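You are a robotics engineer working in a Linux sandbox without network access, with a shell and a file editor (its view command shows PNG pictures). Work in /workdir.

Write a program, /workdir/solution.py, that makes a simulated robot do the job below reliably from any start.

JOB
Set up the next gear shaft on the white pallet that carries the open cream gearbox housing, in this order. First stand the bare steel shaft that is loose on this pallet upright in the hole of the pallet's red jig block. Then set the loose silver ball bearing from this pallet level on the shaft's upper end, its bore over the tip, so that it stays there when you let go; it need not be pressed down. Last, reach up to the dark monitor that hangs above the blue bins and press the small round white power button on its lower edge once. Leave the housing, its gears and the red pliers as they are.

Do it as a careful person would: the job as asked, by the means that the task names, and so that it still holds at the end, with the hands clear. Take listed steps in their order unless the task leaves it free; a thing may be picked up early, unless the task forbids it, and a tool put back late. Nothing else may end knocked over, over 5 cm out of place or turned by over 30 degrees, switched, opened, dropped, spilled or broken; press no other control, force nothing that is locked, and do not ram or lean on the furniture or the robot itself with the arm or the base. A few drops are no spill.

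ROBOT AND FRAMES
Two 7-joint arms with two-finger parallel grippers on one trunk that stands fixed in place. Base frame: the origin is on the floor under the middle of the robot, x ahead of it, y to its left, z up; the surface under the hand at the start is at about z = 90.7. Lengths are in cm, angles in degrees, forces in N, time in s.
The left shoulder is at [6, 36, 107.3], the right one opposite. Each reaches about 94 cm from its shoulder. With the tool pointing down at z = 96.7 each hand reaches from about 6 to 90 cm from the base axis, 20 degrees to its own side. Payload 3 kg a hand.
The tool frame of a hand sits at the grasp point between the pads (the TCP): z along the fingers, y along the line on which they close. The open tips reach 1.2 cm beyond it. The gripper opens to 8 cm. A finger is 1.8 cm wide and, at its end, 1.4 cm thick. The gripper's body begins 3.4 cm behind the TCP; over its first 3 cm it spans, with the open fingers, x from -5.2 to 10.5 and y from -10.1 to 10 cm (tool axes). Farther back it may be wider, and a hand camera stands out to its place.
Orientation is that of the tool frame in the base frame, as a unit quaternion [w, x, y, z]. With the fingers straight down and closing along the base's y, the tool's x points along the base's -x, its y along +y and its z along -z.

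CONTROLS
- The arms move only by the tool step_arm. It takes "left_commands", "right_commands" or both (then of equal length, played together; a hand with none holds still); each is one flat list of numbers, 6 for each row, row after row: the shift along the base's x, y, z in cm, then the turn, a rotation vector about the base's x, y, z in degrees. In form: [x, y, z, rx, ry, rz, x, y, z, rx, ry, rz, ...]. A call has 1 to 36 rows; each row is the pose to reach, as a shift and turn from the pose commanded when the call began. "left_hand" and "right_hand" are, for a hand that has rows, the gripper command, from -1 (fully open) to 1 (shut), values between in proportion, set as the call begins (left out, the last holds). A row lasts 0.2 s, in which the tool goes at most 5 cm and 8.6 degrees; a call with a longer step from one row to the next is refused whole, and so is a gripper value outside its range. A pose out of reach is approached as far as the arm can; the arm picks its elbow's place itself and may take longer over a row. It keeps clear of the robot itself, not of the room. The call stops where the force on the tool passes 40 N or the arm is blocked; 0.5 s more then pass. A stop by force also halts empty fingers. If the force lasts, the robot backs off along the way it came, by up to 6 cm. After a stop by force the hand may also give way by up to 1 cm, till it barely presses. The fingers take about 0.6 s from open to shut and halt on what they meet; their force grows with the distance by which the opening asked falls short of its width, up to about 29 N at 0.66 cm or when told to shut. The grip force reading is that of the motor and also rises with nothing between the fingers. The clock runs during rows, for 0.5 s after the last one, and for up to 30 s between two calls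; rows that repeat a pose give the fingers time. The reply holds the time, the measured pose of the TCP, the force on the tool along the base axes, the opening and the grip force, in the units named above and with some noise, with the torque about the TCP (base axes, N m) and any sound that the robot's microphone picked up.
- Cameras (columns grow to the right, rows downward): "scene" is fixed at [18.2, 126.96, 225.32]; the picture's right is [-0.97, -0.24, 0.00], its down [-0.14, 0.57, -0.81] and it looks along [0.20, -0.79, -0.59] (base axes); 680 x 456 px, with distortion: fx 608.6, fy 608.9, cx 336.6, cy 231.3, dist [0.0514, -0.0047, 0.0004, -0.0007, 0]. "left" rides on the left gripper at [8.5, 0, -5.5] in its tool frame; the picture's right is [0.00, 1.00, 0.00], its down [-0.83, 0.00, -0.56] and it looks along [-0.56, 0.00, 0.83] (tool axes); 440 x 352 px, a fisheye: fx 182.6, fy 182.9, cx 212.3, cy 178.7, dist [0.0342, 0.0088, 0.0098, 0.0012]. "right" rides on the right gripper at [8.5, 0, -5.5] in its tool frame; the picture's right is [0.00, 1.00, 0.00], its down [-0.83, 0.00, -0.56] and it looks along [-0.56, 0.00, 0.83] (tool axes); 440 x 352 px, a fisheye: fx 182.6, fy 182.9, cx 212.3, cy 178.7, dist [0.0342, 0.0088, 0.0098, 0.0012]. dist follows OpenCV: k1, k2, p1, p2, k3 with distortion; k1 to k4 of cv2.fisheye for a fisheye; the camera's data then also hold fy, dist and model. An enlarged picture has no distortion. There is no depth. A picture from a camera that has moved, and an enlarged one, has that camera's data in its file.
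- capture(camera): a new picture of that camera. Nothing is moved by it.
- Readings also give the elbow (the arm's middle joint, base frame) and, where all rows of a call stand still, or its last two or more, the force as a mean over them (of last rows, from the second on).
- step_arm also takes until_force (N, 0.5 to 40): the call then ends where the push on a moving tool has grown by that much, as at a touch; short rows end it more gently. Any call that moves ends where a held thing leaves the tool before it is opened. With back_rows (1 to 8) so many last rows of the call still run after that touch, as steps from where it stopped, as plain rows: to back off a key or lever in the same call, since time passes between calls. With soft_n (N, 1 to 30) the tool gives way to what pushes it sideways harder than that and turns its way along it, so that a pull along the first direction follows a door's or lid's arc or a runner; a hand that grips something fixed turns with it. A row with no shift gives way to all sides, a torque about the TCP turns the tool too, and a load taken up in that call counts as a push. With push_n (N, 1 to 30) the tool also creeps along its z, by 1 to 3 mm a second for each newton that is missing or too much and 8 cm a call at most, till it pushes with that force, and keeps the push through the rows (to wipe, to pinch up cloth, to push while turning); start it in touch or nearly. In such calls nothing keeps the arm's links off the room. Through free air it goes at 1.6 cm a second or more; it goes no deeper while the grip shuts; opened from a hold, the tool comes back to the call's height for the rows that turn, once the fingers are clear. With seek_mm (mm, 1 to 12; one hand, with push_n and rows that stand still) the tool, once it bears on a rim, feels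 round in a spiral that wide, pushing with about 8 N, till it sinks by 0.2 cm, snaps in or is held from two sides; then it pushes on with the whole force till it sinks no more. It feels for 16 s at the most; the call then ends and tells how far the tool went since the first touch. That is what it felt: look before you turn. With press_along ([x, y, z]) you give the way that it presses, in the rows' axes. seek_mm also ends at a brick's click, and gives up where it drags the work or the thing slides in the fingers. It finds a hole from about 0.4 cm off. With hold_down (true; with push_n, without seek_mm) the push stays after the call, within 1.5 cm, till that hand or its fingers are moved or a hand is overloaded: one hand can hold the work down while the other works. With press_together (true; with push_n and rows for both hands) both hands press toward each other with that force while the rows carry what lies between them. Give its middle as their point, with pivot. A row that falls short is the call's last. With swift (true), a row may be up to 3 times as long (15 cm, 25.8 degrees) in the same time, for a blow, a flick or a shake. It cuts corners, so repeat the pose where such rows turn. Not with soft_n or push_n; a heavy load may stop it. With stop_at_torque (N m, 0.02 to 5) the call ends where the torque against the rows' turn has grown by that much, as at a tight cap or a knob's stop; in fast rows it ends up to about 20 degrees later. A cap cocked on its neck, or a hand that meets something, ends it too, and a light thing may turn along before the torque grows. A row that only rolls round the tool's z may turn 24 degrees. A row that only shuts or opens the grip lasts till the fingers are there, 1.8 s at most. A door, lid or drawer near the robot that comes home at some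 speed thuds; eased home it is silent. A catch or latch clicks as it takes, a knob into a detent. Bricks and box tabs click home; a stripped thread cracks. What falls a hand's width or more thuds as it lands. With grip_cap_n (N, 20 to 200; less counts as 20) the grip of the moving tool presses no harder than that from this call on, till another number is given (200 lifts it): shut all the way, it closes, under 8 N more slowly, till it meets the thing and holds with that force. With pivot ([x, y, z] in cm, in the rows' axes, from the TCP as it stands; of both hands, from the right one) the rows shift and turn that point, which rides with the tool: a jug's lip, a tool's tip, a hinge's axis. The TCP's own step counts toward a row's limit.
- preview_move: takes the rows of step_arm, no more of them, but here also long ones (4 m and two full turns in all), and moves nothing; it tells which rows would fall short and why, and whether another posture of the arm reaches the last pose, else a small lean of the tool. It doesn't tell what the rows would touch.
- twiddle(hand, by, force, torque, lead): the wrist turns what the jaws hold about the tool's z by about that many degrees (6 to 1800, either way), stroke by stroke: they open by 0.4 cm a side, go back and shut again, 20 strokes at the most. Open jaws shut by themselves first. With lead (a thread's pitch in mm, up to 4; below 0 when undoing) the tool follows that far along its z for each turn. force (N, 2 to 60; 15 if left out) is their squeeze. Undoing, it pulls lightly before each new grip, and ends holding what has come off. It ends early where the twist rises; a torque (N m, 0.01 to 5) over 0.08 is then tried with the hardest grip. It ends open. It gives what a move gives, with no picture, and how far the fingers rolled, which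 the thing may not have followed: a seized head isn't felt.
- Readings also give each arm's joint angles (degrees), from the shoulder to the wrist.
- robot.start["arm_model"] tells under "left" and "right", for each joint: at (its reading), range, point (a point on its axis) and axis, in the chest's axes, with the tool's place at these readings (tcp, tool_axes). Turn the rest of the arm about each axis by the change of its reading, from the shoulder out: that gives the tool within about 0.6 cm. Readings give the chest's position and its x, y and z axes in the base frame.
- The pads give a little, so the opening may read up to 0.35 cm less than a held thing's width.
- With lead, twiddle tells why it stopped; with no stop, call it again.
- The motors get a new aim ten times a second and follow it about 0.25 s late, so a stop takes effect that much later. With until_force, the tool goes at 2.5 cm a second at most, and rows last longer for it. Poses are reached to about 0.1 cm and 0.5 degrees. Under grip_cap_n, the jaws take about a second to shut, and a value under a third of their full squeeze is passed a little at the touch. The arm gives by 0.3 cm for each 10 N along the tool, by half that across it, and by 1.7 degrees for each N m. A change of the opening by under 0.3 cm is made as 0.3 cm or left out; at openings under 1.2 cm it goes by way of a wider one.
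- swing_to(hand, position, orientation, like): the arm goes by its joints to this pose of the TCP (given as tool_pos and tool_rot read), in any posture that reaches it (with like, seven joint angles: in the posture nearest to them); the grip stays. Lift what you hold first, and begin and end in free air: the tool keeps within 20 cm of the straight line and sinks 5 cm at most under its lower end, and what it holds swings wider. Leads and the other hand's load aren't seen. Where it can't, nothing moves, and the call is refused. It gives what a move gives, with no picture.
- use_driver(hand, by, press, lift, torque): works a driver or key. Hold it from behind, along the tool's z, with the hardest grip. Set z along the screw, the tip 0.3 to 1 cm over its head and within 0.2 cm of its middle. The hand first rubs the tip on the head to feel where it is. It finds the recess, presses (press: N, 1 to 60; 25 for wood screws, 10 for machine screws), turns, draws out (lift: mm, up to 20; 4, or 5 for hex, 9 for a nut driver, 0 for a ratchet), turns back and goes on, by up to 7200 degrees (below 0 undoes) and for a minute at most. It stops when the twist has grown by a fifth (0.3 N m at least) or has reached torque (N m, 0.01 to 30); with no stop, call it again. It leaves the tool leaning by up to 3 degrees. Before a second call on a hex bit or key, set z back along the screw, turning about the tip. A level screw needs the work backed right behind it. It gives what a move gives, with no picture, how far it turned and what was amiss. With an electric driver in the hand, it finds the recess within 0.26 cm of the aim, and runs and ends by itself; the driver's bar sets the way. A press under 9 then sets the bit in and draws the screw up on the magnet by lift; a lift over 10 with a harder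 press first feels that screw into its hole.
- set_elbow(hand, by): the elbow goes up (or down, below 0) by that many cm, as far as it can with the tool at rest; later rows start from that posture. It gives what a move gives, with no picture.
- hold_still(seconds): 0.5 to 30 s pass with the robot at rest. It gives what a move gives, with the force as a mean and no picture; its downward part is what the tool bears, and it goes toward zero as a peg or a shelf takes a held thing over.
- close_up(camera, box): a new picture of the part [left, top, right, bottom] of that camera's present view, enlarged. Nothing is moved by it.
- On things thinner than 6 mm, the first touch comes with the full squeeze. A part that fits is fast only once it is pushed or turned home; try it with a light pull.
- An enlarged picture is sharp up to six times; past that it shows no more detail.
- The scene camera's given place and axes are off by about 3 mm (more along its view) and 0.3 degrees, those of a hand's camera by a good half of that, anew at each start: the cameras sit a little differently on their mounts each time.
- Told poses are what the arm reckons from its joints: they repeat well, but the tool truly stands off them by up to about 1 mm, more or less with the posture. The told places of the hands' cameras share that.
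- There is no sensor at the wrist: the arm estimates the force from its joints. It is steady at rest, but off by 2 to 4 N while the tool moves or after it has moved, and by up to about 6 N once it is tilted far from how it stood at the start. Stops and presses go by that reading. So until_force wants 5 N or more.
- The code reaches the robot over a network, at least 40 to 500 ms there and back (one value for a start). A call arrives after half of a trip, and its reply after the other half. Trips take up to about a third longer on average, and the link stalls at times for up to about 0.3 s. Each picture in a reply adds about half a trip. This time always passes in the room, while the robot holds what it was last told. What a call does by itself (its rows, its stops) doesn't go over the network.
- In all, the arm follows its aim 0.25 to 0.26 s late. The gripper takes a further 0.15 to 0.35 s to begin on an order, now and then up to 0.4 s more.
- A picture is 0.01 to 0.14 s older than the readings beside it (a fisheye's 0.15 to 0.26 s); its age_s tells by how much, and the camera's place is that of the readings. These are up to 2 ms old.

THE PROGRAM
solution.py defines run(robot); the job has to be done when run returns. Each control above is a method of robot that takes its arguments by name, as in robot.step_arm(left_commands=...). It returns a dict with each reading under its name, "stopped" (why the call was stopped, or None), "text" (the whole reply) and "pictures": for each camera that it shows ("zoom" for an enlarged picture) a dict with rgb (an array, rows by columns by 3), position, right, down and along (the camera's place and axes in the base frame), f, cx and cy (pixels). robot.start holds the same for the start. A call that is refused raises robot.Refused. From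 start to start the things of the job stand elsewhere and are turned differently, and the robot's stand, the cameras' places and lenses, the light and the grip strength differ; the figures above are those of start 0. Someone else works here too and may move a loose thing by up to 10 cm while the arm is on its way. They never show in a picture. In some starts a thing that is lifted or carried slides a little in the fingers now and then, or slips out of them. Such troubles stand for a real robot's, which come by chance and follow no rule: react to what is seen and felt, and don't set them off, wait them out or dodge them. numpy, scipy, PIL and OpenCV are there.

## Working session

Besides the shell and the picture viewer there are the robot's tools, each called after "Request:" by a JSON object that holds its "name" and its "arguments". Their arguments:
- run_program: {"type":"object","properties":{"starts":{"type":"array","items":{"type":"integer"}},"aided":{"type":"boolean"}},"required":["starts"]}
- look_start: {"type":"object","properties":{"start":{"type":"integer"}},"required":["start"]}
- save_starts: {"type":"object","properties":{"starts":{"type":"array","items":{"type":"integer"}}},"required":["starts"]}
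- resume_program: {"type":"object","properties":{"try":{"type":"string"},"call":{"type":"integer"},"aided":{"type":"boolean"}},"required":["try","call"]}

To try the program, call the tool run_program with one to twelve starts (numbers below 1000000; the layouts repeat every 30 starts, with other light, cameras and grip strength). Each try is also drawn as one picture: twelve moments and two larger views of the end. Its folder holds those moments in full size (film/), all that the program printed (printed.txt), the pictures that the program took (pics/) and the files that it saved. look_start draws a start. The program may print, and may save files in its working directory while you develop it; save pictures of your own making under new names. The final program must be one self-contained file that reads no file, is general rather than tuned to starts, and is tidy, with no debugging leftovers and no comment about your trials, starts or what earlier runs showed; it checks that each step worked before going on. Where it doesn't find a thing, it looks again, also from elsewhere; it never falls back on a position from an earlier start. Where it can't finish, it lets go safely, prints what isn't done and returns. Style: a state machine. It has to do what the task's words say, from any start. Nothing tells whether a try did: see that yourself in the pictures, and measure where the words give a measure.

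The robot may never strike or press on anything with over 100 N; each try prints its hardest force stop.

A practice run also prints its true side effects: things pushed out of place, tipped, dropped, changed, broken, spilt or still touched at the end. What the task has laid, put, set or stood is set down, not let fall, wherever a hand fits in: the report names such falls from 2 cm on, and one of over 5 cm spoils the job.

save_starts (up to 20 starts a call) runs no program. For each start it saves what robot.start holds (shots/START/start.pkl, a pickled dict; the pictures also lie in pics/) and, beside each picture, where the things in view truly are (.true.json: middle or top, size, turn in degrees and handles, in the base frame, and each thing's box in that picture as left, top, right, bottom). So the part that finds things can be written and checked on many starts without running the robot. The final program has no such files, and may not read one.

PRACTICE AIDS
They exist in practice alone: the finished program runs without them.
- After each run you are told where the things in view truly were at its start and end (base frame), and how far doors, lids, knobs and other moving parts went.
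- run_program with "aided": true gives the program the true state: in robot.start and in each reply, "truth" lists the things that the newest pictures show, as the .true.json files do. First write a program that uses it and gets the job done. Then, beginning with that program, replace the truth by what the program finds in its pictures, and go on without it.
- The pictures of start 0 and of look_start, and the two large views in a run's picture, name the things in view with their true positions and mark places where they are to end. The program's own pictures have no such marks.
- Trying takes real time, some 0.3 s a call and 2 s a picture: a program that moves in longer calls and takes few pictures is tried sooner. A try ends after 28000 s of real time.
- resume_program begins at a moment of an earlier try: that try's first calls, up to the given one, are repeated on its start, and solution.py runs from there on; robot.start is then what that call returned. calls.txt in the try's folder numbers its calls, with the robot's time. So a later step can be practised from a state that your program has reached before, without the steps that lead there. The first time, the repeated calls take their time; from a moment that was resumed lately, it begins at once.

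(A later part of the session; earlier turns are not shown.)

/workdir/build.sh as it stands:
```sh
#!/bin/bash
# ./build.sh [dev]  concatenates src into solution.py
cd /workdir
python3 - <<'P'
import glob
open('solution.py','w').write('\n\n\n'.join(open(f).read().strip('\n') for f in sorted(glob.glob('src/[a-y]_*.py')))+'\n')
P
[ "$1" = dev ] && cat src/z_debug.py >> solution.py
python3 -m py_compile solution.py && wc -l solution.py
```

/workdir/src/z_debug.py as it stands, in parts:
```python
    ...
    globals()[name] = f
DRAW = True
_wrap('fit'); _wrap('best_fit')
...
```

```bash
cd /workdir && sed -i "s/if t\['name'\] in ('steel shaft', \"near jig's hole\", 'ball bearing', 'monitor power button'):/if t['name'] in ('steel shaft', \"near jig's hole\", 'ball bearing', 'monitor power button') or (('input' in t['name'] or 'gear' in t['name']) and abs((t.get('centre') or t.get('top'))[1]) < 20):/" src/z_debug.py && sed -i 's/^DRAW = True/DRAW = False/' src/z_debug.py && grep -n "input" src/z_debug.py && ./build.sh dev
```

```text
12:        if t['name'] in ('steel shaft', "near jig's hole", 'ball bearing', 'monitor power button') or (('input' in t['name'] or 'gear' in t['name']) and abs((t.get('centre') or t.get('top'))[1]) < 20):
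1320 solution.py
```

Request:
{"name": "run_program", "arguments": {"starts": [122,113], "aided": true}}

```text
start 122: the program ran to its end; ended at 184 s after 101 calls; force stops 0; side effects: none; picture: runs/042_start122/film.png
truly, at the start (base frame, cm): steel shaft middle [49.6, -9.2, 97.4], turned 145.0 degrees; near jig's hole top [57.8, -3.8, 92.8], turned 179.0 degrees; ball bearing middle [58.9, 7.5, 92.7], turned -28.0 degrees; mouth of the shaft's upper journal top [49.7, -9.2, 101.9], turned 145.0 degrees; oil bottle cap middle [83.2, -27.2, 130.2], turned -180.0 degrees; oil bottle middle [83.2, -27.2, 126.3], turned -180.0 degrees; thumb screw middle [61.5, 59.3, 100.8], turned 180.0 degrees; parts bin middle [94.4, -41.0, 129.4], turned -180.0 degrees; parts bin middle [91.9, -16.5, 129.4], turned 180.0 degrees; cross screwdriver middle [72.0, 43.0, 93.5], turned -172.0 degrees; track roller middle [63.6, -34.6, 88.0], turned to 0.0 degrees (shut 0.0, open 360.0); track roller middle [63.6, -39.2, 88.0], turned to 0.0 degrees (shut 0.0, open 360.0); track roller middle [63.6, -30.1, 88.0], turned to 0.0 degrees (shut 0.0, open 360.0); gearbox cover middle [61.5, 69.1, 102.9], turned 180.0 degrees; track roller middle [63.6, -43.7, 88.0], turned to 0.0 degrees (shut 0.0, open 360.0); press ram middle [97.5, 51.5, 121.4], slid to -0.0 (shut 0.0, open 6.1)
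truly, at the end (base frame, cm): steel shaft middle [57.7, -3.8, 98.2], turned 145.0 degrees; near jig's hole top [57.8, -3.8, 92.8], turned 179.0 degrees; ball bearing middle [57.7, -3.8, 103.4], turned -21.0 degrees; mouth of the shaft's upper journal top [57.7, -3.8, 102.7], turned 145.0 degrees; monitor power button middle [77.0, -2.7, 146.6], slid to -0.0 (shut 0.0, open 0.2); thumb screw middle [61.5, 59.3, 100.8], turned 180.0 degrees; track roller middle [31.0, -39.2, 88.0], turned to 0.0 degrees (shut 0.0, open 360.0); track roller middle [31.0, -34.6, 88.0], turned to 0.0 degrees (shut 0.0, open 360.0); input shaft middle [39.7, -9.3, 99.8], turned to 0.1 degrees (shut 0.0, open 360.0); small gear assembly middle [39.3, -9.3, 99.8], turned 180.0 degrees; track roller middle [31.0, -43.7, 88.0], turned to 0.0 degrees (shut 0.0, open 360.0); track roller middle [31.0, -30.1, 88.0], turned to 0.0 degrees (shut 0.0, open 360.0); track roller middle [31.0, -48.3, 88.0], turned to 0.0 degrees (shut 0.0, open 360.0); track roller middle [31.0, -25.5, 88.0], turned to 0.0 degrees (shut 0.0, open 360.0); track roller middle [31.0, 24.5, 88.0], turned to 0.0 degrees (shut 0.0, open 360.0); gearbox cover middle [41.4, -71.8, 102.9], turned -180.0 degrees
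truly, parts that move: track roller turns from 0 (shut) to 360 (open) degrees: 0 at the start, 0 to 0 on the way, 0 at the end; track roller turns from 0 (shut) to 360 (open) degrees: 0 at the start, 0 to 0 on the way, 0 at the end; track roller turns from 0 (shut) to 360 (open) degrees: 0 at the start, 0 to 0 on the way, 0 at the end; track roller turns from 0 (shut) to 360 (open) degrees: 0 at the start, 0 to 0 on the way, 0 at the end; press ram slides from 0 (shut) to 61 (open) mm: -0 at the start, -0 to -0 on the way, -0 at the end; track roller turns from 0 (shut) to 360 (open) degrees: 0 at the start, 0 to 0 on the way, 0 at the end; track roller turns from 0 (shut) to 360 (open) degrees: 0 at the start, 0 to 0 on the way, 0 at the end; input shaft turns from 0 (shut) to 360 (open) degrees: 0.1 at the start, 0.1 to 0.1 on the way, 0.1 at the end
Setback: the right hand fell short: stopped in row 6 (right hand): the held thing left the tool; the commanded pose is now the measured one.

start 113: the program ran to its end; ended at 215 s after 100 calls; force stops 0; side effects: none; picture: runs/042_start113/film.png
truly, at the start (base frame, cm): steel shaft middle [52.5, -16.0, 97.4], turned -81.0 degrees; near jig's hole top [59.7, -4.1, 92.8], turned 79.0 degrees; ball bearing middle [62.3, 12.2, 92.7], turned -98.0 degrees; mouth of the shaft's upper journal top [52.5, -16.0, 101.9], turned -81.0 degrees; thumb screw middle [61.5, 59.3, 100.8], turned 180.0 degrees; parts bin middle [94.4, -41.0, 129.4], turned -180.0 degrees; 4 mm hex driver bit middle [84.4, 19.7, 108.2], turned -180.0 degrees; 5 mm hex driver bit middle [84.4, 18.1, 108.2], turned -180.0 degrees; parts bin middle [91.9, -16.5, 129.4], turned 180.0 degrees; cross screwdriver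 middle [72.0, 43.0, 93.5], turned -172.0 degrees; track roller middle [63.6, -34.6, 88.0], turned to 0.0 degrees (shut 0.0, open 360.0); track roller middle [63.6, -39.2, 88.0], turned to 0.0 degrees (shut 0.0, open 360.0); track roller middle [63.6, -30.1, 88.0], turned to 0.0 degrees (shut 0.0, open 360.0); gearbox cover middle [61.5, 69.1, 102.9], turned 180.0 degrees; track roller middle [63.6, -43.7, 88.0], turned to 0.0 degrees (shut 0.0, open 360.0); press ram middle [97.5, 51.5, 121.4], slid to -0.0 (shut 0.0, open 6.1)
truly, at the end (base frame, cm): steel shaft middle [59.7, -4.1, 98.2], turned -81.0 degrees; near jig's hole top [59.7, -4.1, 92.8], turned 79.0 degrees; ball bearing middle [59.7, -4.1, 103.4], turned -94.0 degrees; mouth of the shaft's upper journal top [59.7, -4.1, 102.7], turned -81.0 degrees; monitor power button middle [77.0, -2.7, 146.6], slid to -0.0 (shut 0.0, open 0.2); thumb screw middle [61.5, 59.3, 100.8], turned 180.0 degrees; track roller middle [31.0, -39.2, 88.0], turned to 0.0 degrees (shut 0.0, open 360.0); track roller middle [31.0, -34.6, 88.0], turned to 0.0 degrees (shut 0.0, open 360.0); input shaft middle [39.9, -9.3, 99.8], turned to 0.0 degrees (shut 0.0, open 360.0); small gear assembly middle [39.5, -9.3, 99.8], turned -180.0 degrees; track roller middle [31.0, -43.7, 88.0], turned to 0.0 degrees (shut 0.0, open 360.0); track roller middle [31.0, -30.1, 88.0], turned to 0.0 degrees (shut 0.0, open 360.0); track roller middle [31.0, -48.3, 88.0], turned to 0.0 degrees (shut 0.0, open 360.0); track roller middle [31.0, -25.5, 88.0], turned to 0.0 degrees (shut 0.0, open 360.0); track roller middle [31.0, 24.5, 88.0], turned to 0.0 degrees (shut 0.0, open 360.0); gearbox cover middle [41.4, -71.8, 102.9], turned -180.0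 degrees
truly, parts that move: track roller turns from 0 (shut) to 360 (open) degrees: 0 at the start, 0 to 0 on the way, 0 at the end; track roller turns from 0 (shut) to 360 (open) degrees: 0 at the start, 0 to 0 on the way, 0 at the end; track roller turns from 0 (shut) to 360 (open) degrees: 0 at the start, 0 to 0 on the way, 0 at the end; track roller turns from 0 (shut) to 360 (open) degrees: 0 at the start, 0 to 0 on the way, 0 at the end; press ram slides from 0 (shut) to 61 (open) mm: -0 at the start, -0 to -0 on the way, -0 at the end; track roller turns from 0 (shut) to 360 (open) degrees: 0 at the start, 0 to 0 on the way, 0 at the end; track roller turns from 0 (shut) to 360 (open) degrees: 0 at the start, 0 to 0 on the way, 0 at the end; input shaft turns from 0 (shut) to 360 (open) degrees: -0 at the start, -0 to -0 on the way, 0 at the end
```

```bash
cd /workdir && grep -n -E "TRUTH|STATE|PRINT|stopped" runs/042_start122/log.txt | cut -c1-220 | head -90
```

```text
1:      TRUTH steel shaft [49.6, -9.2, 97.4] 1
2:      TRUTH near jig's hole [57.8, -3.8, 92.8] None
3:      TRUTH ball bearing [58.9, 7.5, 92.7] 0
6:STATE survey shaft
11:      TRUTH large gear assembly [39.5, -2.7, 99.8] 0
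12:      TRUTH input shaft [39.8, -9.3, 99.8] None
13:      TRUTH small gear assembly [39.4, -9.3, 99.8] 0
14:      TRUTH gearbox housing [39.5, -4.0, 95.9] 0
29:STATE find_part shaft
40:STATE pick_part shaft
55:STATE place_part shaft
57:      TRUTH steel shaft [49.6, -9.2, 101.4] 1
58:      TRUTH input shaft [39.7, -9.3, 99.8] None
59:      TRUTH small gear assembly [39.3, -9.3, 99.8] 0
60:      TRUTH gearbox housing [39.5, -4.1, 95.9] 0
69:      TRUTH steel shaft [57.7, -3.9, 104.0] 0
78:    31 t=61.1 r [ 57.63  -3.74 100.64] yaw 185 tilt 0.5 open 2.89 F [0.1, 1.0, -0.8] elbow [ 20 -29 136] q [  20   14   13  110   -4   57 -150] stopped in row 16 (right hand): the force on the tool changed by as much 
80:      TRUTH steel shaft [57.7, -3.8, 98.2] 0
81:      TRUTH gearbox housing [39.5, -4.0, 95.9] 0
90:STATE check_part shaft
97:STATE find_part bearing
108:STATE pick_part bearing
121:    51 t=94.0 r [58.86  7.64 97.43] yaw 110 tilt 0.1 open 3.63 F [0.9, 0.7, 1.1] elbow [ 25 -24 131] q [ 28  30  14  92  -8  59 -66] stopped in row 6 (right hand): the held thing left the tool; the commanded pose is 
122:PRINT Setback: the right hand fell short: stopped in row 6 (right hand): the held thing left the tool; the commanded pose is now the measured one.
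123:STATE recover bearing
125:STATE find_part bearing
128:      TRUTH ball bearing [59.0, 7.7, 92.7] 0
137:STATE pick_part bearing
151:STATE place_part bearing
153:      TRUTH ball bearing [59.0, 7.7, 96.7] 0
162:      TRUTH ball bearing [57.8, -3.8, 108.0] 1
171:    70 t=128.7 r [ 57.61  -3.65 104.13] yaw 110 tilt 0.6 open 4.62 F [0.2, 0.9, 2.9] elbow [ 19 -30 136] q [ 17  12  17 108  -5  61 -75] stopped in row 8 (right hand): the force on the tool changed by as much as was 
173:      TRUTH ball bearing [57.7, -3.8, 103.4] 0
182:STATE check_part bearing
189:STATE find_button None
194:      TRUTH monitor power button [77.0, -2.7, 146.6] None
205:STATE check_screen None
208:STATE press_button None
214:STATE check_screen None
217:STATE park None
```

View /workdir/runs/042_start122/film.png

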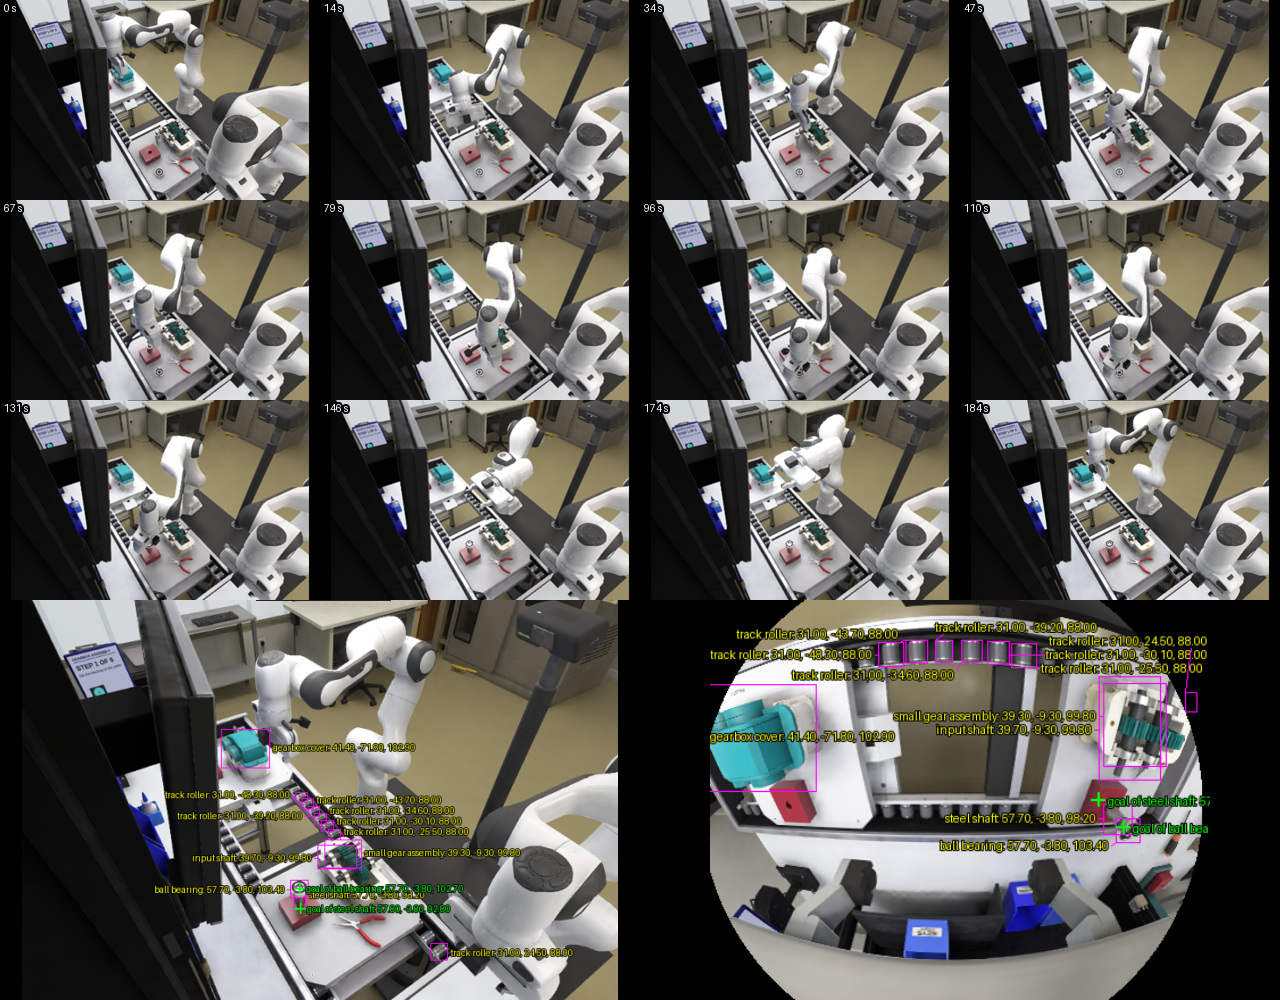

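```bash
cd /workdir && sed -n 29,62p runs/042_start122/log.txt | cut -c1-230; ls runs/042_start122/pics | head -30
```

```text
STATE find_part shaft
    13 t=24.9 r [ 53.46   1.61 115.83] yaw 82 tilt 0.3 open 7.99 F [0.3, -0.1, 1.1] elbow [ 17 -29 137] q [ 17   8  23  96  -4  77 -41]  
    14 look
      fit00 jig_edges 1 (array([57.79, -3.79, 95.61]), 'lean 0.0') support 0.98  
      fit00 shaft_edges 1 (array([49.66, -9.3 , 91.84]), 'lean 0.1') support 0.80  
    15 t=27.4 r [ 49.4  -10.65 111.13] yaw 82 tilt 0.1 open 7.99 F [0.6, 0.9, 1.2] elbow [  8 -33 140] q [ 12 -10  18 123   3  66 -54]  
    16 look
    17 t=31.0 r [ 48.32  -9.08 111.11] yaw -8 tilt 0.1 open 7.99 F [1.3, 0.9, 1.8] elbow [  7 -32 140] q [  6 -10  25 123   5  66  37]  
    18 look
      fit00 shaft_edges 2 (array([49.6 , -9.18, 91.95]), 'lean 0.2') support 0.77 [0.75, 0.79] 
      fit00 shaft_edges 2 (array([49.51, -9.18, 91.94]), 'lean 0.9') support 0.79 [0.79, 0.8] 
STATE pick_part shaft
  > plan_grasp shaft
  < plan_grasp [49.63 -9.18 99.84] yaw 185 tilt 1 load None 0.7s
    19 t=34.4 r [ 48.32  -9.08 111.11] yaw -8 tilt 0.1 open 4.51 F [1.2, 0.9, 1.9] elbow [  7 -32 140] q [  6 -10  25 123   5  66  37]  
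    20 t=39.8 r [ 49.43  -9.14 107.04] yaw 158 tilt 0.8 open 4.51 F [0.4, 0.8, 1.7] elbow [ 10 -33 140] q [  18   -6   14  126    2   61 -128]  
    21 t=41.5 r [ 49.62  -9.2  106.37] yaw 185 tilt 0.9 open 4.51 F [0.2, 1.6, 2.6] elbow [ 10 -33 140] q [  19   -5   12  126    2   60 -155]  
    22 look
      fit00 <lambda> 1 (array([49.6 , -9.15, 92.03]), 'lean 0.9') support 0.88  
      fit00 <lambda> 1 (array([49.6 , -9.15, 92.03]), 'lean 0.9') support 0.88  
    23 t=46.6 r [49.62 -9.2  99.87] yaw 185 tilt 0.9 open 4.51 F [0.8, 1.5, 1.3] elbow [ 13 -32 139] q [  19   -1   13  130    1   51 -154]  
    24 look
      fit00 <lambda> 1 (array([49.6 , -9.17, 92.  ]), 'lean 0.9') support 0.91  
      fit00 <lambda> 1 (array([49.6 , -9.17, 92.  ]), 'lean 0.9') support 0.91  
    25 t=49.0 r [49.61 -9.2  99.87] yaw 185 tilt 0.9 open 2.89 F [0.8, 1.5, 1.4] elbow [ 13 -32 139] q [  19   -1   13  130    1   51 -154]  
    26 t=50.8 r [ 49.58  -9.23 103.81] yaw 185 tilt 0.9 open 2.89 F [-0.4, 1.0, -2.3] elbow [ 11 -32 139] q [  19   -4   13  128    1   57 -155]  
STATE place_part shaft
    27 look
      TRUTH steel shaft [49.6, -9.2, 101.4] 1
      TRUTH input shaft [39.7, -9.3, 99.8] None
      TRUTH small gear assembly [39.3, -9.3, 99.8] 0
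      TRUTH gearbox housing [39.5, -4.1, 95.9] 0
  > measure_load shaft
      fit00 seated_shaft_edges 1 (array([49.54, -9.21, 95.95]), 'lean 0.9') support 0.76  
000_left.json
000_left.png
000_right.json
000_right.png
000_scene.json
000_scene.png
005_zoom.json
005_zoom.png
007_zoom.json
007_zoom.png
010_zoom.json
010_zoom.png
012_zoom.json
012_zoom.png
015_zoom.json
015_zoom.png
017_zoom.json
017_zoom.png
020_zoom.json
020_zoom.png
022_zoom.json
022_zoom.png
028_zoom.json
028_zoom.png
031_zoom.json
031_zoom.png
034_zoom.json
034_zoom.png
037_zoom.json
037_zoom.png
```

```bash
cd /workdir; cat press_tail.py | head -70; cat pstat.py
```

```text
_note2=Hand.note
def _n2(self,r):
    _note2(self,r); self.clicks=0 if r is self.robot.start else sum(l.count('click') for l in r['text'].split('\n') if l.startswith('heard'))
Hand.note=_n2
def run(robot):
    global DRAW
    DRAW=False
    job=Job(_R(robot)); job.survey(); job.steps_done=2; job.find_button(); hand=job.hand
    o=job.button.origin; true=np.array([71.8+5*round((o[0]-71.8)/5),2.3+5*round((o[1]-2.3)/5),146.58])
    log('BUTTON',o-true); job.button=b0=Pose(true,job.button.axes)
    job.check_screen(); log('DARK',job.dark_glow); rng=np.random.default_rng(int(o[0]*10000))
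    state=False
    def P(gap,off=(0,0,0),d=(0,0)): return shifted(job.poking_pose(gap),b0.axes@(np.array(off,float)+[d[0]*(gap+.1),d[1]*(gap+.1),0]))
    def glow():
        hand.step([P(5)]*3)
        if np.abs(np.subtract(hand.joints,hand.first_joints)).max()>5: hand.resume_first_posture()
        g=screen_glow(hand.look(to_world(b0,[0,5,0]),9),b0); hand.step([P(1.5)]*2); return g
    hand.move(P(8)); hand.move(P(5),1.5); hand.first_joints=list(hand.joints); log('FIRST',np.round(hand.joints)); hand.move(P(2.5),1.5)
    for rep in range(REPS):
        for m,c in VARIANTS.items():
            c=dict(dict(force=7.0,speed=0.1),**c); d=c['d']; clicks=[]
            for k in range(4):
                off=rng.normal(0,0.07,3)*[1,1,0.5]
                hand.step([P(0.5,off,d)]*3); extra=hand.clicks
                rows=[P(g,off,d) for g in np.arange(0.5,-0.8,-c['speed'])]; rows+=[shifted(rows[-1],b*b0.axes[:,2]) for b in (1.5,3)]
                hand.step(rows,until_force=c['force'],back_rows=2)
                clicks.append(hand.clicks+extra)
            g=glow(); new=g>1.1
            log('PRESS',m,''.join(map(str,clicks)),int((new!=state)!=bool(sum(c>0 for c in clicks)%2)),'%.2f'%g); state=new
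    hand.move(P(10))
    job.park()
import sys,glob,collections,numpy as np
D=collections.defaultdict(list)
for run in sys.argv[1:]:
  for f in sorted(glob.glob('runs/%s_start*/log.txt'%run)):
    G=[]; bad=collections.Counter()
    for l in open(f):
        if l.startswith(('DARK','D0')): print(l.strip()[:10],end=' | ')
        if l.startswith('PRESS'):
            _,m,c,flip,g=l.split()[:5]; D[m].append((c,int(flip))); G.append(float(g)); bad[m]+=int(flip) or max(c)>'1'
    G=np.sort(G); i=np.argmax(np.diff(G)) if len(G)>1 else 0
    print(f[5:16],'glow gap',G[i:i+2],dict(bad))
for k,v in D.items():
    c=''.join(c for c,_ in v)
    print(k,'presses',len(c),'clicks!=1:',dict(collections.Counter(x for x in c if x!='1')),'parity bad',sum(f for _,f in v),'any bad',sum(f or max(c)>'1' for c,f in v),'/',len(v))
```

```bash
cd /workdir && ./build.sh && cp solution.py final_candidate_3.py && md5sum solution.py && awk 'length>125' solution.py; grep -n -i -E "truth|log\(|open\(|debug|trial|run 0" solution.py; python3 -m pyflakes solution.py 2>&1 | head
```

```text
1251 solution.py
fe86e85a6c936a1ac993d453dc975582  solution.py
python3.13: No module named pyflakes
```

Request:
{"name": "run_program", "arguments": {"starts": [124,125,126,127,128,129,130,131,132,133,134,135]}}

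```text
start 124: the program ran to its end; ended at 233 s after 100 calls; force stops 0; side effects: none; picture: runs/043_start124/film.png
truly, at the start (base frame, cm): steel shaft middle [62.7, -14.4, 97.4], turned 149.0 degrees; near jig's hole top [57.2, -1.1, 92.8], turned 180.0 degrees; ball bearing middle [63.7, 10.0, 92.7], turned -164.0 degrees; mouth of the shaft's upper journal top [62.7, -14.4, 101.9], turned 149.0 degrees; oil bottle middle [83.2, -27.2, 126.3], turned -180.0 degrees; thumb screw middle [61.5, 59.3, 100.8], turned 180.0 degrees; green acknowledge button middle [88.5, 26.4, 111.1], slid to -0.0 (shut 0.0, open 0.3); parts bin middle [94.4, -41.0, 129.4], turned -180.0 degrees; 4 mm hex driver bit middle [84.4, 19.7, 108.2], turned -180.0 degrees; 5 mm hex driver bit middle [84.4, 18.1, 108.2], turned -180.0 degrees; parts bin middle [91.9, -16.5, 129.4], turned 180.0 degrees; washer middle [86.7, -8.0, 124.4], turned -120.0 degrees; cross screwdriver middle [72.0, 43.0, 93.5], turned -172.0 degrees; track roller middle [63.6, -34.6, 88.0], turned to 0.0 degrees (shut 0.0, open 360.0); track roller middle [63.6, -39.2, 88.0], turned to 0.0 degrees (shut 0.0, open 360.0); track roller middle [63.6, -30.1, 88.0], turned to 0.0 degrees (shut 0.0, open 360.0)
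truly, at the end (base frame, cm): steel shaft middle [57.1, -1.2, 98.2], turned 149.0 degrees; near jig's hole top [57.2, -1.1, 92.8], turned 180.0 degrees; ball bearing middle [57.1, -1.2, 103.4], turned -156.0 degrees; mouth of the shaft's upper journal top [57.1, -1.2, 102.7], turned 149.0 degrees; monitor power button middle [77.0, -2.7, 146.6], slid to -0.0 (shut 0.0, open 0.2); thumb screw middle [61.5, 59.3, 100.8], turned 180.0 degrees; track roller middle [31.0, -39.2, 88.0], turned to 0.0 degrees (shut 0.0, open 360.0); track roller middle [31.0, -34.6, 88.0], turned to 0.0 degrees (shut 0.0, open 360.0); input shaft middle [39.9, -9.3, 99.8], turned to 0.0 degrees (shut 0.0, open 360.0); small gear assembly middle [39.5, -9.3, 99.8], turned -180.0 degrees; track roller middle [31.0, -43.7, 88.0], turned to 0.0 degrees (shut 0.0, open 360.0); track roller middle [31.0, -30.1, 88.0], turned to 0.0 degrees (shut 0.0, open 360.0); track roller middle [31.0, -48.3, 88.0], turned to 0.0 degrees (shut 0.0, open 360.0); track roller middle [31.0, -25.5, 88.0], turned to 0.0 degrees (shut 0.0, open 360.0); track roller middle [31.0, 24.5, 88.0], turned to 0.0 degrees (shut 0.0, open 360.0); gearbox cover middle [41.4, -71.8, 102.9], turned -180.0 degrees
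truly, parts that move: green acknowledge button slides from 0 (shut) to 3 (open) mm: -0 at the start, -0 to -0 on the way, -0 at the end; track roller turns from 0 (shut) to 360 (open) degrees: 0 at the start, 0 to 0 on the way, 0 at the end; track roller turns from 0 (shut) to 360 (open) degrees: 0 at the start, 0 to 0 on the way, 0 at the end; track roller turns from 0 (shut) to 360 (open) degrees: 0 at the start, 0 to 0 on the way, 0 at the end; track roller turns from 0 (shut) to 360 (open) degrees: 0 at the start, 0 to 0 on the way, 0 at the end; track roller turns from 0 (shut) to 360 (open) degrees: 0 at the start, 0 to 0 on the way, 0 at the end; input shaft turns from 0 (shut) to 360 (open) degrees: -0 at the start, -0 to -0 on the way, 0 at the end; track roller turns from 0 (shut) to 360 (open) degrees: 0 at the start, 0 to 0 on the way, 0 at the end

start 125: the program ran to its end; ended at 184 s after 100 calls; force stops 0; side effects: none; picture: runs/043_start125/film.png
truly, at the start (base frame, cm): steel shaft middle [57.6, -10.7, 97.4], turned -18.0 degrees; near jig's hole top [64.7, 1.7, 92.8], turned 1.0 degrees; ball bearing middle [64.0, 14.4, 92.7], turned 177.0 degrees; mouth of the shaft's upper journal top [57.6, -10.7, 101.9], turned -18.0 degrees; oil bottle middle [88.2, -27.2, 126.3], turned -180.0 degrees; thumb screw middle [66.5, 59.3, 100.8], turned 180.0 degrees; green acknowledge button middle [93.4, 26.4, 111.1], slid to -0.0 (shut 0.0, open 0.3); 4 mm hex driver bit middle [89.4, 19.7, 108.2], turned -180.0 degrees; input shaft middle [44.9, -9.3, 99.8], turned to -0.0 degrees (shut 0.0, open 360.0); small gear assembly middle [44.5, -9.3, 99.8], turned -180.0 degrees; 5 mm hex driver bit middle [89.4, 18.1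, 108.2], turned -180.0 degrees; parts bin middle [99.4, -41.0, 129.4], turned -180.0 degrees; cross screwdriver middle [77.0, 43.0, 93.5], turned -172.0 degrees; track roller middle [68.6, -34.6, 88.0], turned to 0.0 degrees (shut 0.0, open 360.0); track roller middle [68.6, -39.2, 88.0], turned to 0.0 degrees (shut 0.0, open 360.0); track roller middle [68.6, -30.1, 88.0], turned to 0.0 degrees (shut 0.0, open 360.0)
truly, at the end (base frame, cm): steel shaft middle [64.7, 1.7, 98.2], turned -18.0 degrees; near jig's hole top [64.7, 1.7, 92.8], turned 1.0 degrees; ball bearing middle [64.7, 1.7, 103.4], turned 177.0 degrees; mouth of the shaft's upper journal top [64.7, 1.7, 102.7], turned -18.0 degrees; monitor power button middle [82.0, -2.7, 146.6], slid to -0.0 (shut 0.0, open 0.2); track roller middle [36.0, -39.2, 88.0], turned to 0.0 degrees (shut 0.0, open 360.0); track roller middle [36.0, -34.6, 88.0], turned to 0.0 degrees (shut 0.0, open 360.0); track roller middle [36.0, -43.7, 88.0], turned to 0.0 degrees (shut 0.0, open 360.0); track roller middle [36.0, -30.1, 88.0], turned to 0.0 degrees (shut 0.0, open 360.0); track roller middle [36.0, -48.3, 88.0], turned to 0.0 degrees (shut 0.0, open 360.0); small gear assembly middle [44.5, -9.3, 99.8], turned 180.0 degrees; input shaft middle [44.9, -9.3, 99.8], turned to 0.0 degrees (shut 0.0, open 360.0); track roller middle [36.0, -25.5, 88.0], turned to 0.0 degrees (shut 0.0, open 360.0); thumb screw middle [66.5, 59.3, 100.8], turned 180.0 degrees; track roller middle [36.0, 24.5, 88.0], turned to 0.0 degrees (shut 0.0, open 360.0); track roller middle [36.0, -52.8, 88.0], turned to 0.0 degrees (shut 0.0, open 360.0)
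truly, parts that move: green acknowledge button slides from 0 (shut) to 3 (open) mm: -0 at the start, -0 to -0 on the way, -0 at the end; input shaft turns from 0 (shut) to 360 (open) degrees: -0 at the start, -0 to -0 on the way, 0 at the end; track roller turns from 0 (shut) to 360 (open) degrees: 0 at the start, 0 to 0 on the way, 0 at the end; track roller turns from 0 (shut) to 360 (open) degrees: 0 at the start, 0 to 0 on the way, 0 at the end; track roller turns from 0 (shut) to 360 (open) degrees: 0 at the start, 0 to 0 on the way, 0 at the end; track roller turns from 0 (shut) to 360 (open) degrees: 0 at the start, 0 to 0 on the way, 0 at the end; track roller turns from 0 (shut) to 360 (open) degrees: 0 at the start, 0 to 0 on the way, 0 at the end; track roller turns from 0 (shut) to 360 (open) degrees: 0 at the start, 0 to 0 on the way, 0 at the end

start 126: the program ran to its end; ended at 253 s after 119 calls; force stops 0; side effects: none; picture: runs/043_start126/film.png
truly, at the start (base frame, cm): steel shaft middle [69.9, -13.5, 97.4], turned 97.0 degrees; near jig's hole top [61.5, -5.1, 92.8], turned 168.0 degrees; ball bearing middle [67.4, 4.7, 92.7], turned -97.0 degrees; mouth of the shaft's upper journal top [69.9, -13.5, 101.9], turned 97.0 degrees; monitor power button middle [82.0, -2.7, 146.6], slid to -0.0 (shut 0.0, open 0.2); oil bottle middle [88.2, -27.2, 126.3], turned -180.0 degrees; thumb screw middle [66.5, 59.3, 100.8], turned 180.0 degrees; 4 mm hex driver bit middle [89.4, 19.7, 108.2], turned -180.0 degrees; input shaft middle [44.9, -9.3, 99.8], turned to -0.0 degrees (shut 0.0, open 360.0); small gear assembly middle [44.5, -9.3, 99.8], turned -180.0 degrees; 5 mm hex driver bit middle [89.4, 18.1, 108.2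], turned -180.0 degrees; parts bin middle [99.4, -41.0, 129.4], turned -180.0 degrees; cross screwdriver middle [77.0, 43.0, 93.5], turned -172.0 degrees; track roller middle [68.6, -34.6, 88.0], turned to 0.0 degrees (shut 0.0, open 360.0); track roller middle [68.6, -39.2, 88.0], turned to 0.0 degrees (shut 0.0, open 360.0); track roller middle [68.6, -30.1, 88.0], turned to 0.0 degrees (shut 0.0, open 360.0)
truly, at the end (base frame, cm): steel shaft middle [61.5, -5.1, 98.2], turned 97.0 degrees; near jig's hole top [61.5, -5.1, 92.8], turned 168.0 degrees; ball bearing middle [61.5, -5.1, 103.4], turned -97.0 degrees; mouth of the shaft's upper journal top [61.5, -5.1, 102.7], turned 97.0 degrees; monitor power button middle [82.0, -2.7, 146.6], slid to -0.0 (shut 0.0, open 0.2); track roller middle [36.0, -39.2, 88.0], turned to 0.0 degrees (shut 0.0, open 360.0); track roller middle [36.0, -34.6, 88.0], turned to 0.0 degrees (shut 0.0, open 360.0); track roller middle [36.0, -43.7, 88.0], turned to 0.0 degrees (shut 0.0, open 360.0); track roller middle [36.0, -30.1, 88.0], turned to 0.0 degrees (shut 0.0, open 360.0); track roller middle [36.0, -48.3, 88.0], turned to 0.0 degrees (shut 0.0, open 360.0); small gear assembly middle [44.5, -9.3, 99.8], turned -180.0 degrees; input shaft middle [44.9, -9.3, 99.8], turned to -0.0 degrees (shut 0.0, open 360.0); track roller middle [36.0, -25.5, 88.0], turned to 0.0 degrees (shut 0.0, open 360.0); thumb screw middle [66.5, 59.3, 100.8], turned 180.0 degrees; track roller middle [36.0, 24.5, 88.0], turned to 0.0 degrees (shut 0.0, open 360.0); track roller middle [36.0, -52.8, 88.0], turned to 0.0 degrees (shut 0.0, open 360.0)
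truly, parts that move: monitor power button slides from 0 (shut) to 2 (open) mm: -0 at the start, -0 to -0 on the way, -0 at the end; input shaft turns from 0 (shut) to 360 (open) degrees: -0 at the start, -0 to -0 on the way, -0 at the end; track roller turns from 0 (shut) to 360 (open) degrees: 0 at the start, 0 to 0 on the way, 0 at the end; track roller turns from 0 (shut) to 360 (open) degrees: 0 at the start, 0 to 0 on the way, 0 at the end; track roller turns from 0 (shut) to 360 (open) degrees: 0 at the start, 0 to 0 on the way, 0 at the end; track roller turns from 0 (shut) to 360 (open) degrees: 0 at the start, 0 to 0 on the way, 0 at the end; track roller turns from 0 (shut) to 360 (open) degrees: 0 at the start, 0 to 0 on the way, 0 at the end; track roller turns from 0 (shut) to 360 (open) degrees: 0 at the start, 0 to 0 on the way, 0 at the end

start 127: the program ran to its end; ended at 313 s after 158 calls; force stops 0; side effects: none; picture: runs/043_start127/film.png
truly, at the start (base frame, cm): steel shaft middle [54.6, -0.8, 97.4], turned -155.0 degrees; near jig's hole top [64.5, -0.1, 92.8], turned 166.0 degrees; ball bearing middle [63.3, 14.0, 92.7], turned -143.0 degrees; mouth of the shaft's upper journal top [54.6, -0.8, 101.9], turned -155.0 degrees; oil bottle cap middle [88.2, -22.2, 130.2], turned -180.0 degrees; oil bottle middle [88.2, -22.2, 126.3], turned -180.0 degrees; 5 mm hex driver bit middle [89.4, 23.1, 108.2], turned -180.0 degrees; thumb screw middle [66.5, 64.3, 100.8], turned 180.0 degrees; pliers handle middle [51.9, 17.0, 92.6], turned to 30.0 degrees (shut 0.0, open 38.0); gearbox cover middle [46.4, -66.8, 102.9], turned -180.0 degrees; parts bin middle [99.4, -36.0, 129.4], turned -180.0 degrees;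 track roller middle [68.6, -34.2, 88.0], turned to 0.0 degrees (shut 0.0, open 360.0); track roller middle [68.6, -38.7, 88.0], turned to 0.0 degrees (shut 0.0, open 360.0); cross screwdriver middle [77.0, 48.0, 93.5], turned -172.0 degrees; track roller middle [68.6, -29.6, 88.0], turned to 0.0 degrees (shut 0.0, open 360.0); track roller middle [68.6, 29.5, 88.0], turned to 0.0 degrees (shut 0.0, open 360.0)
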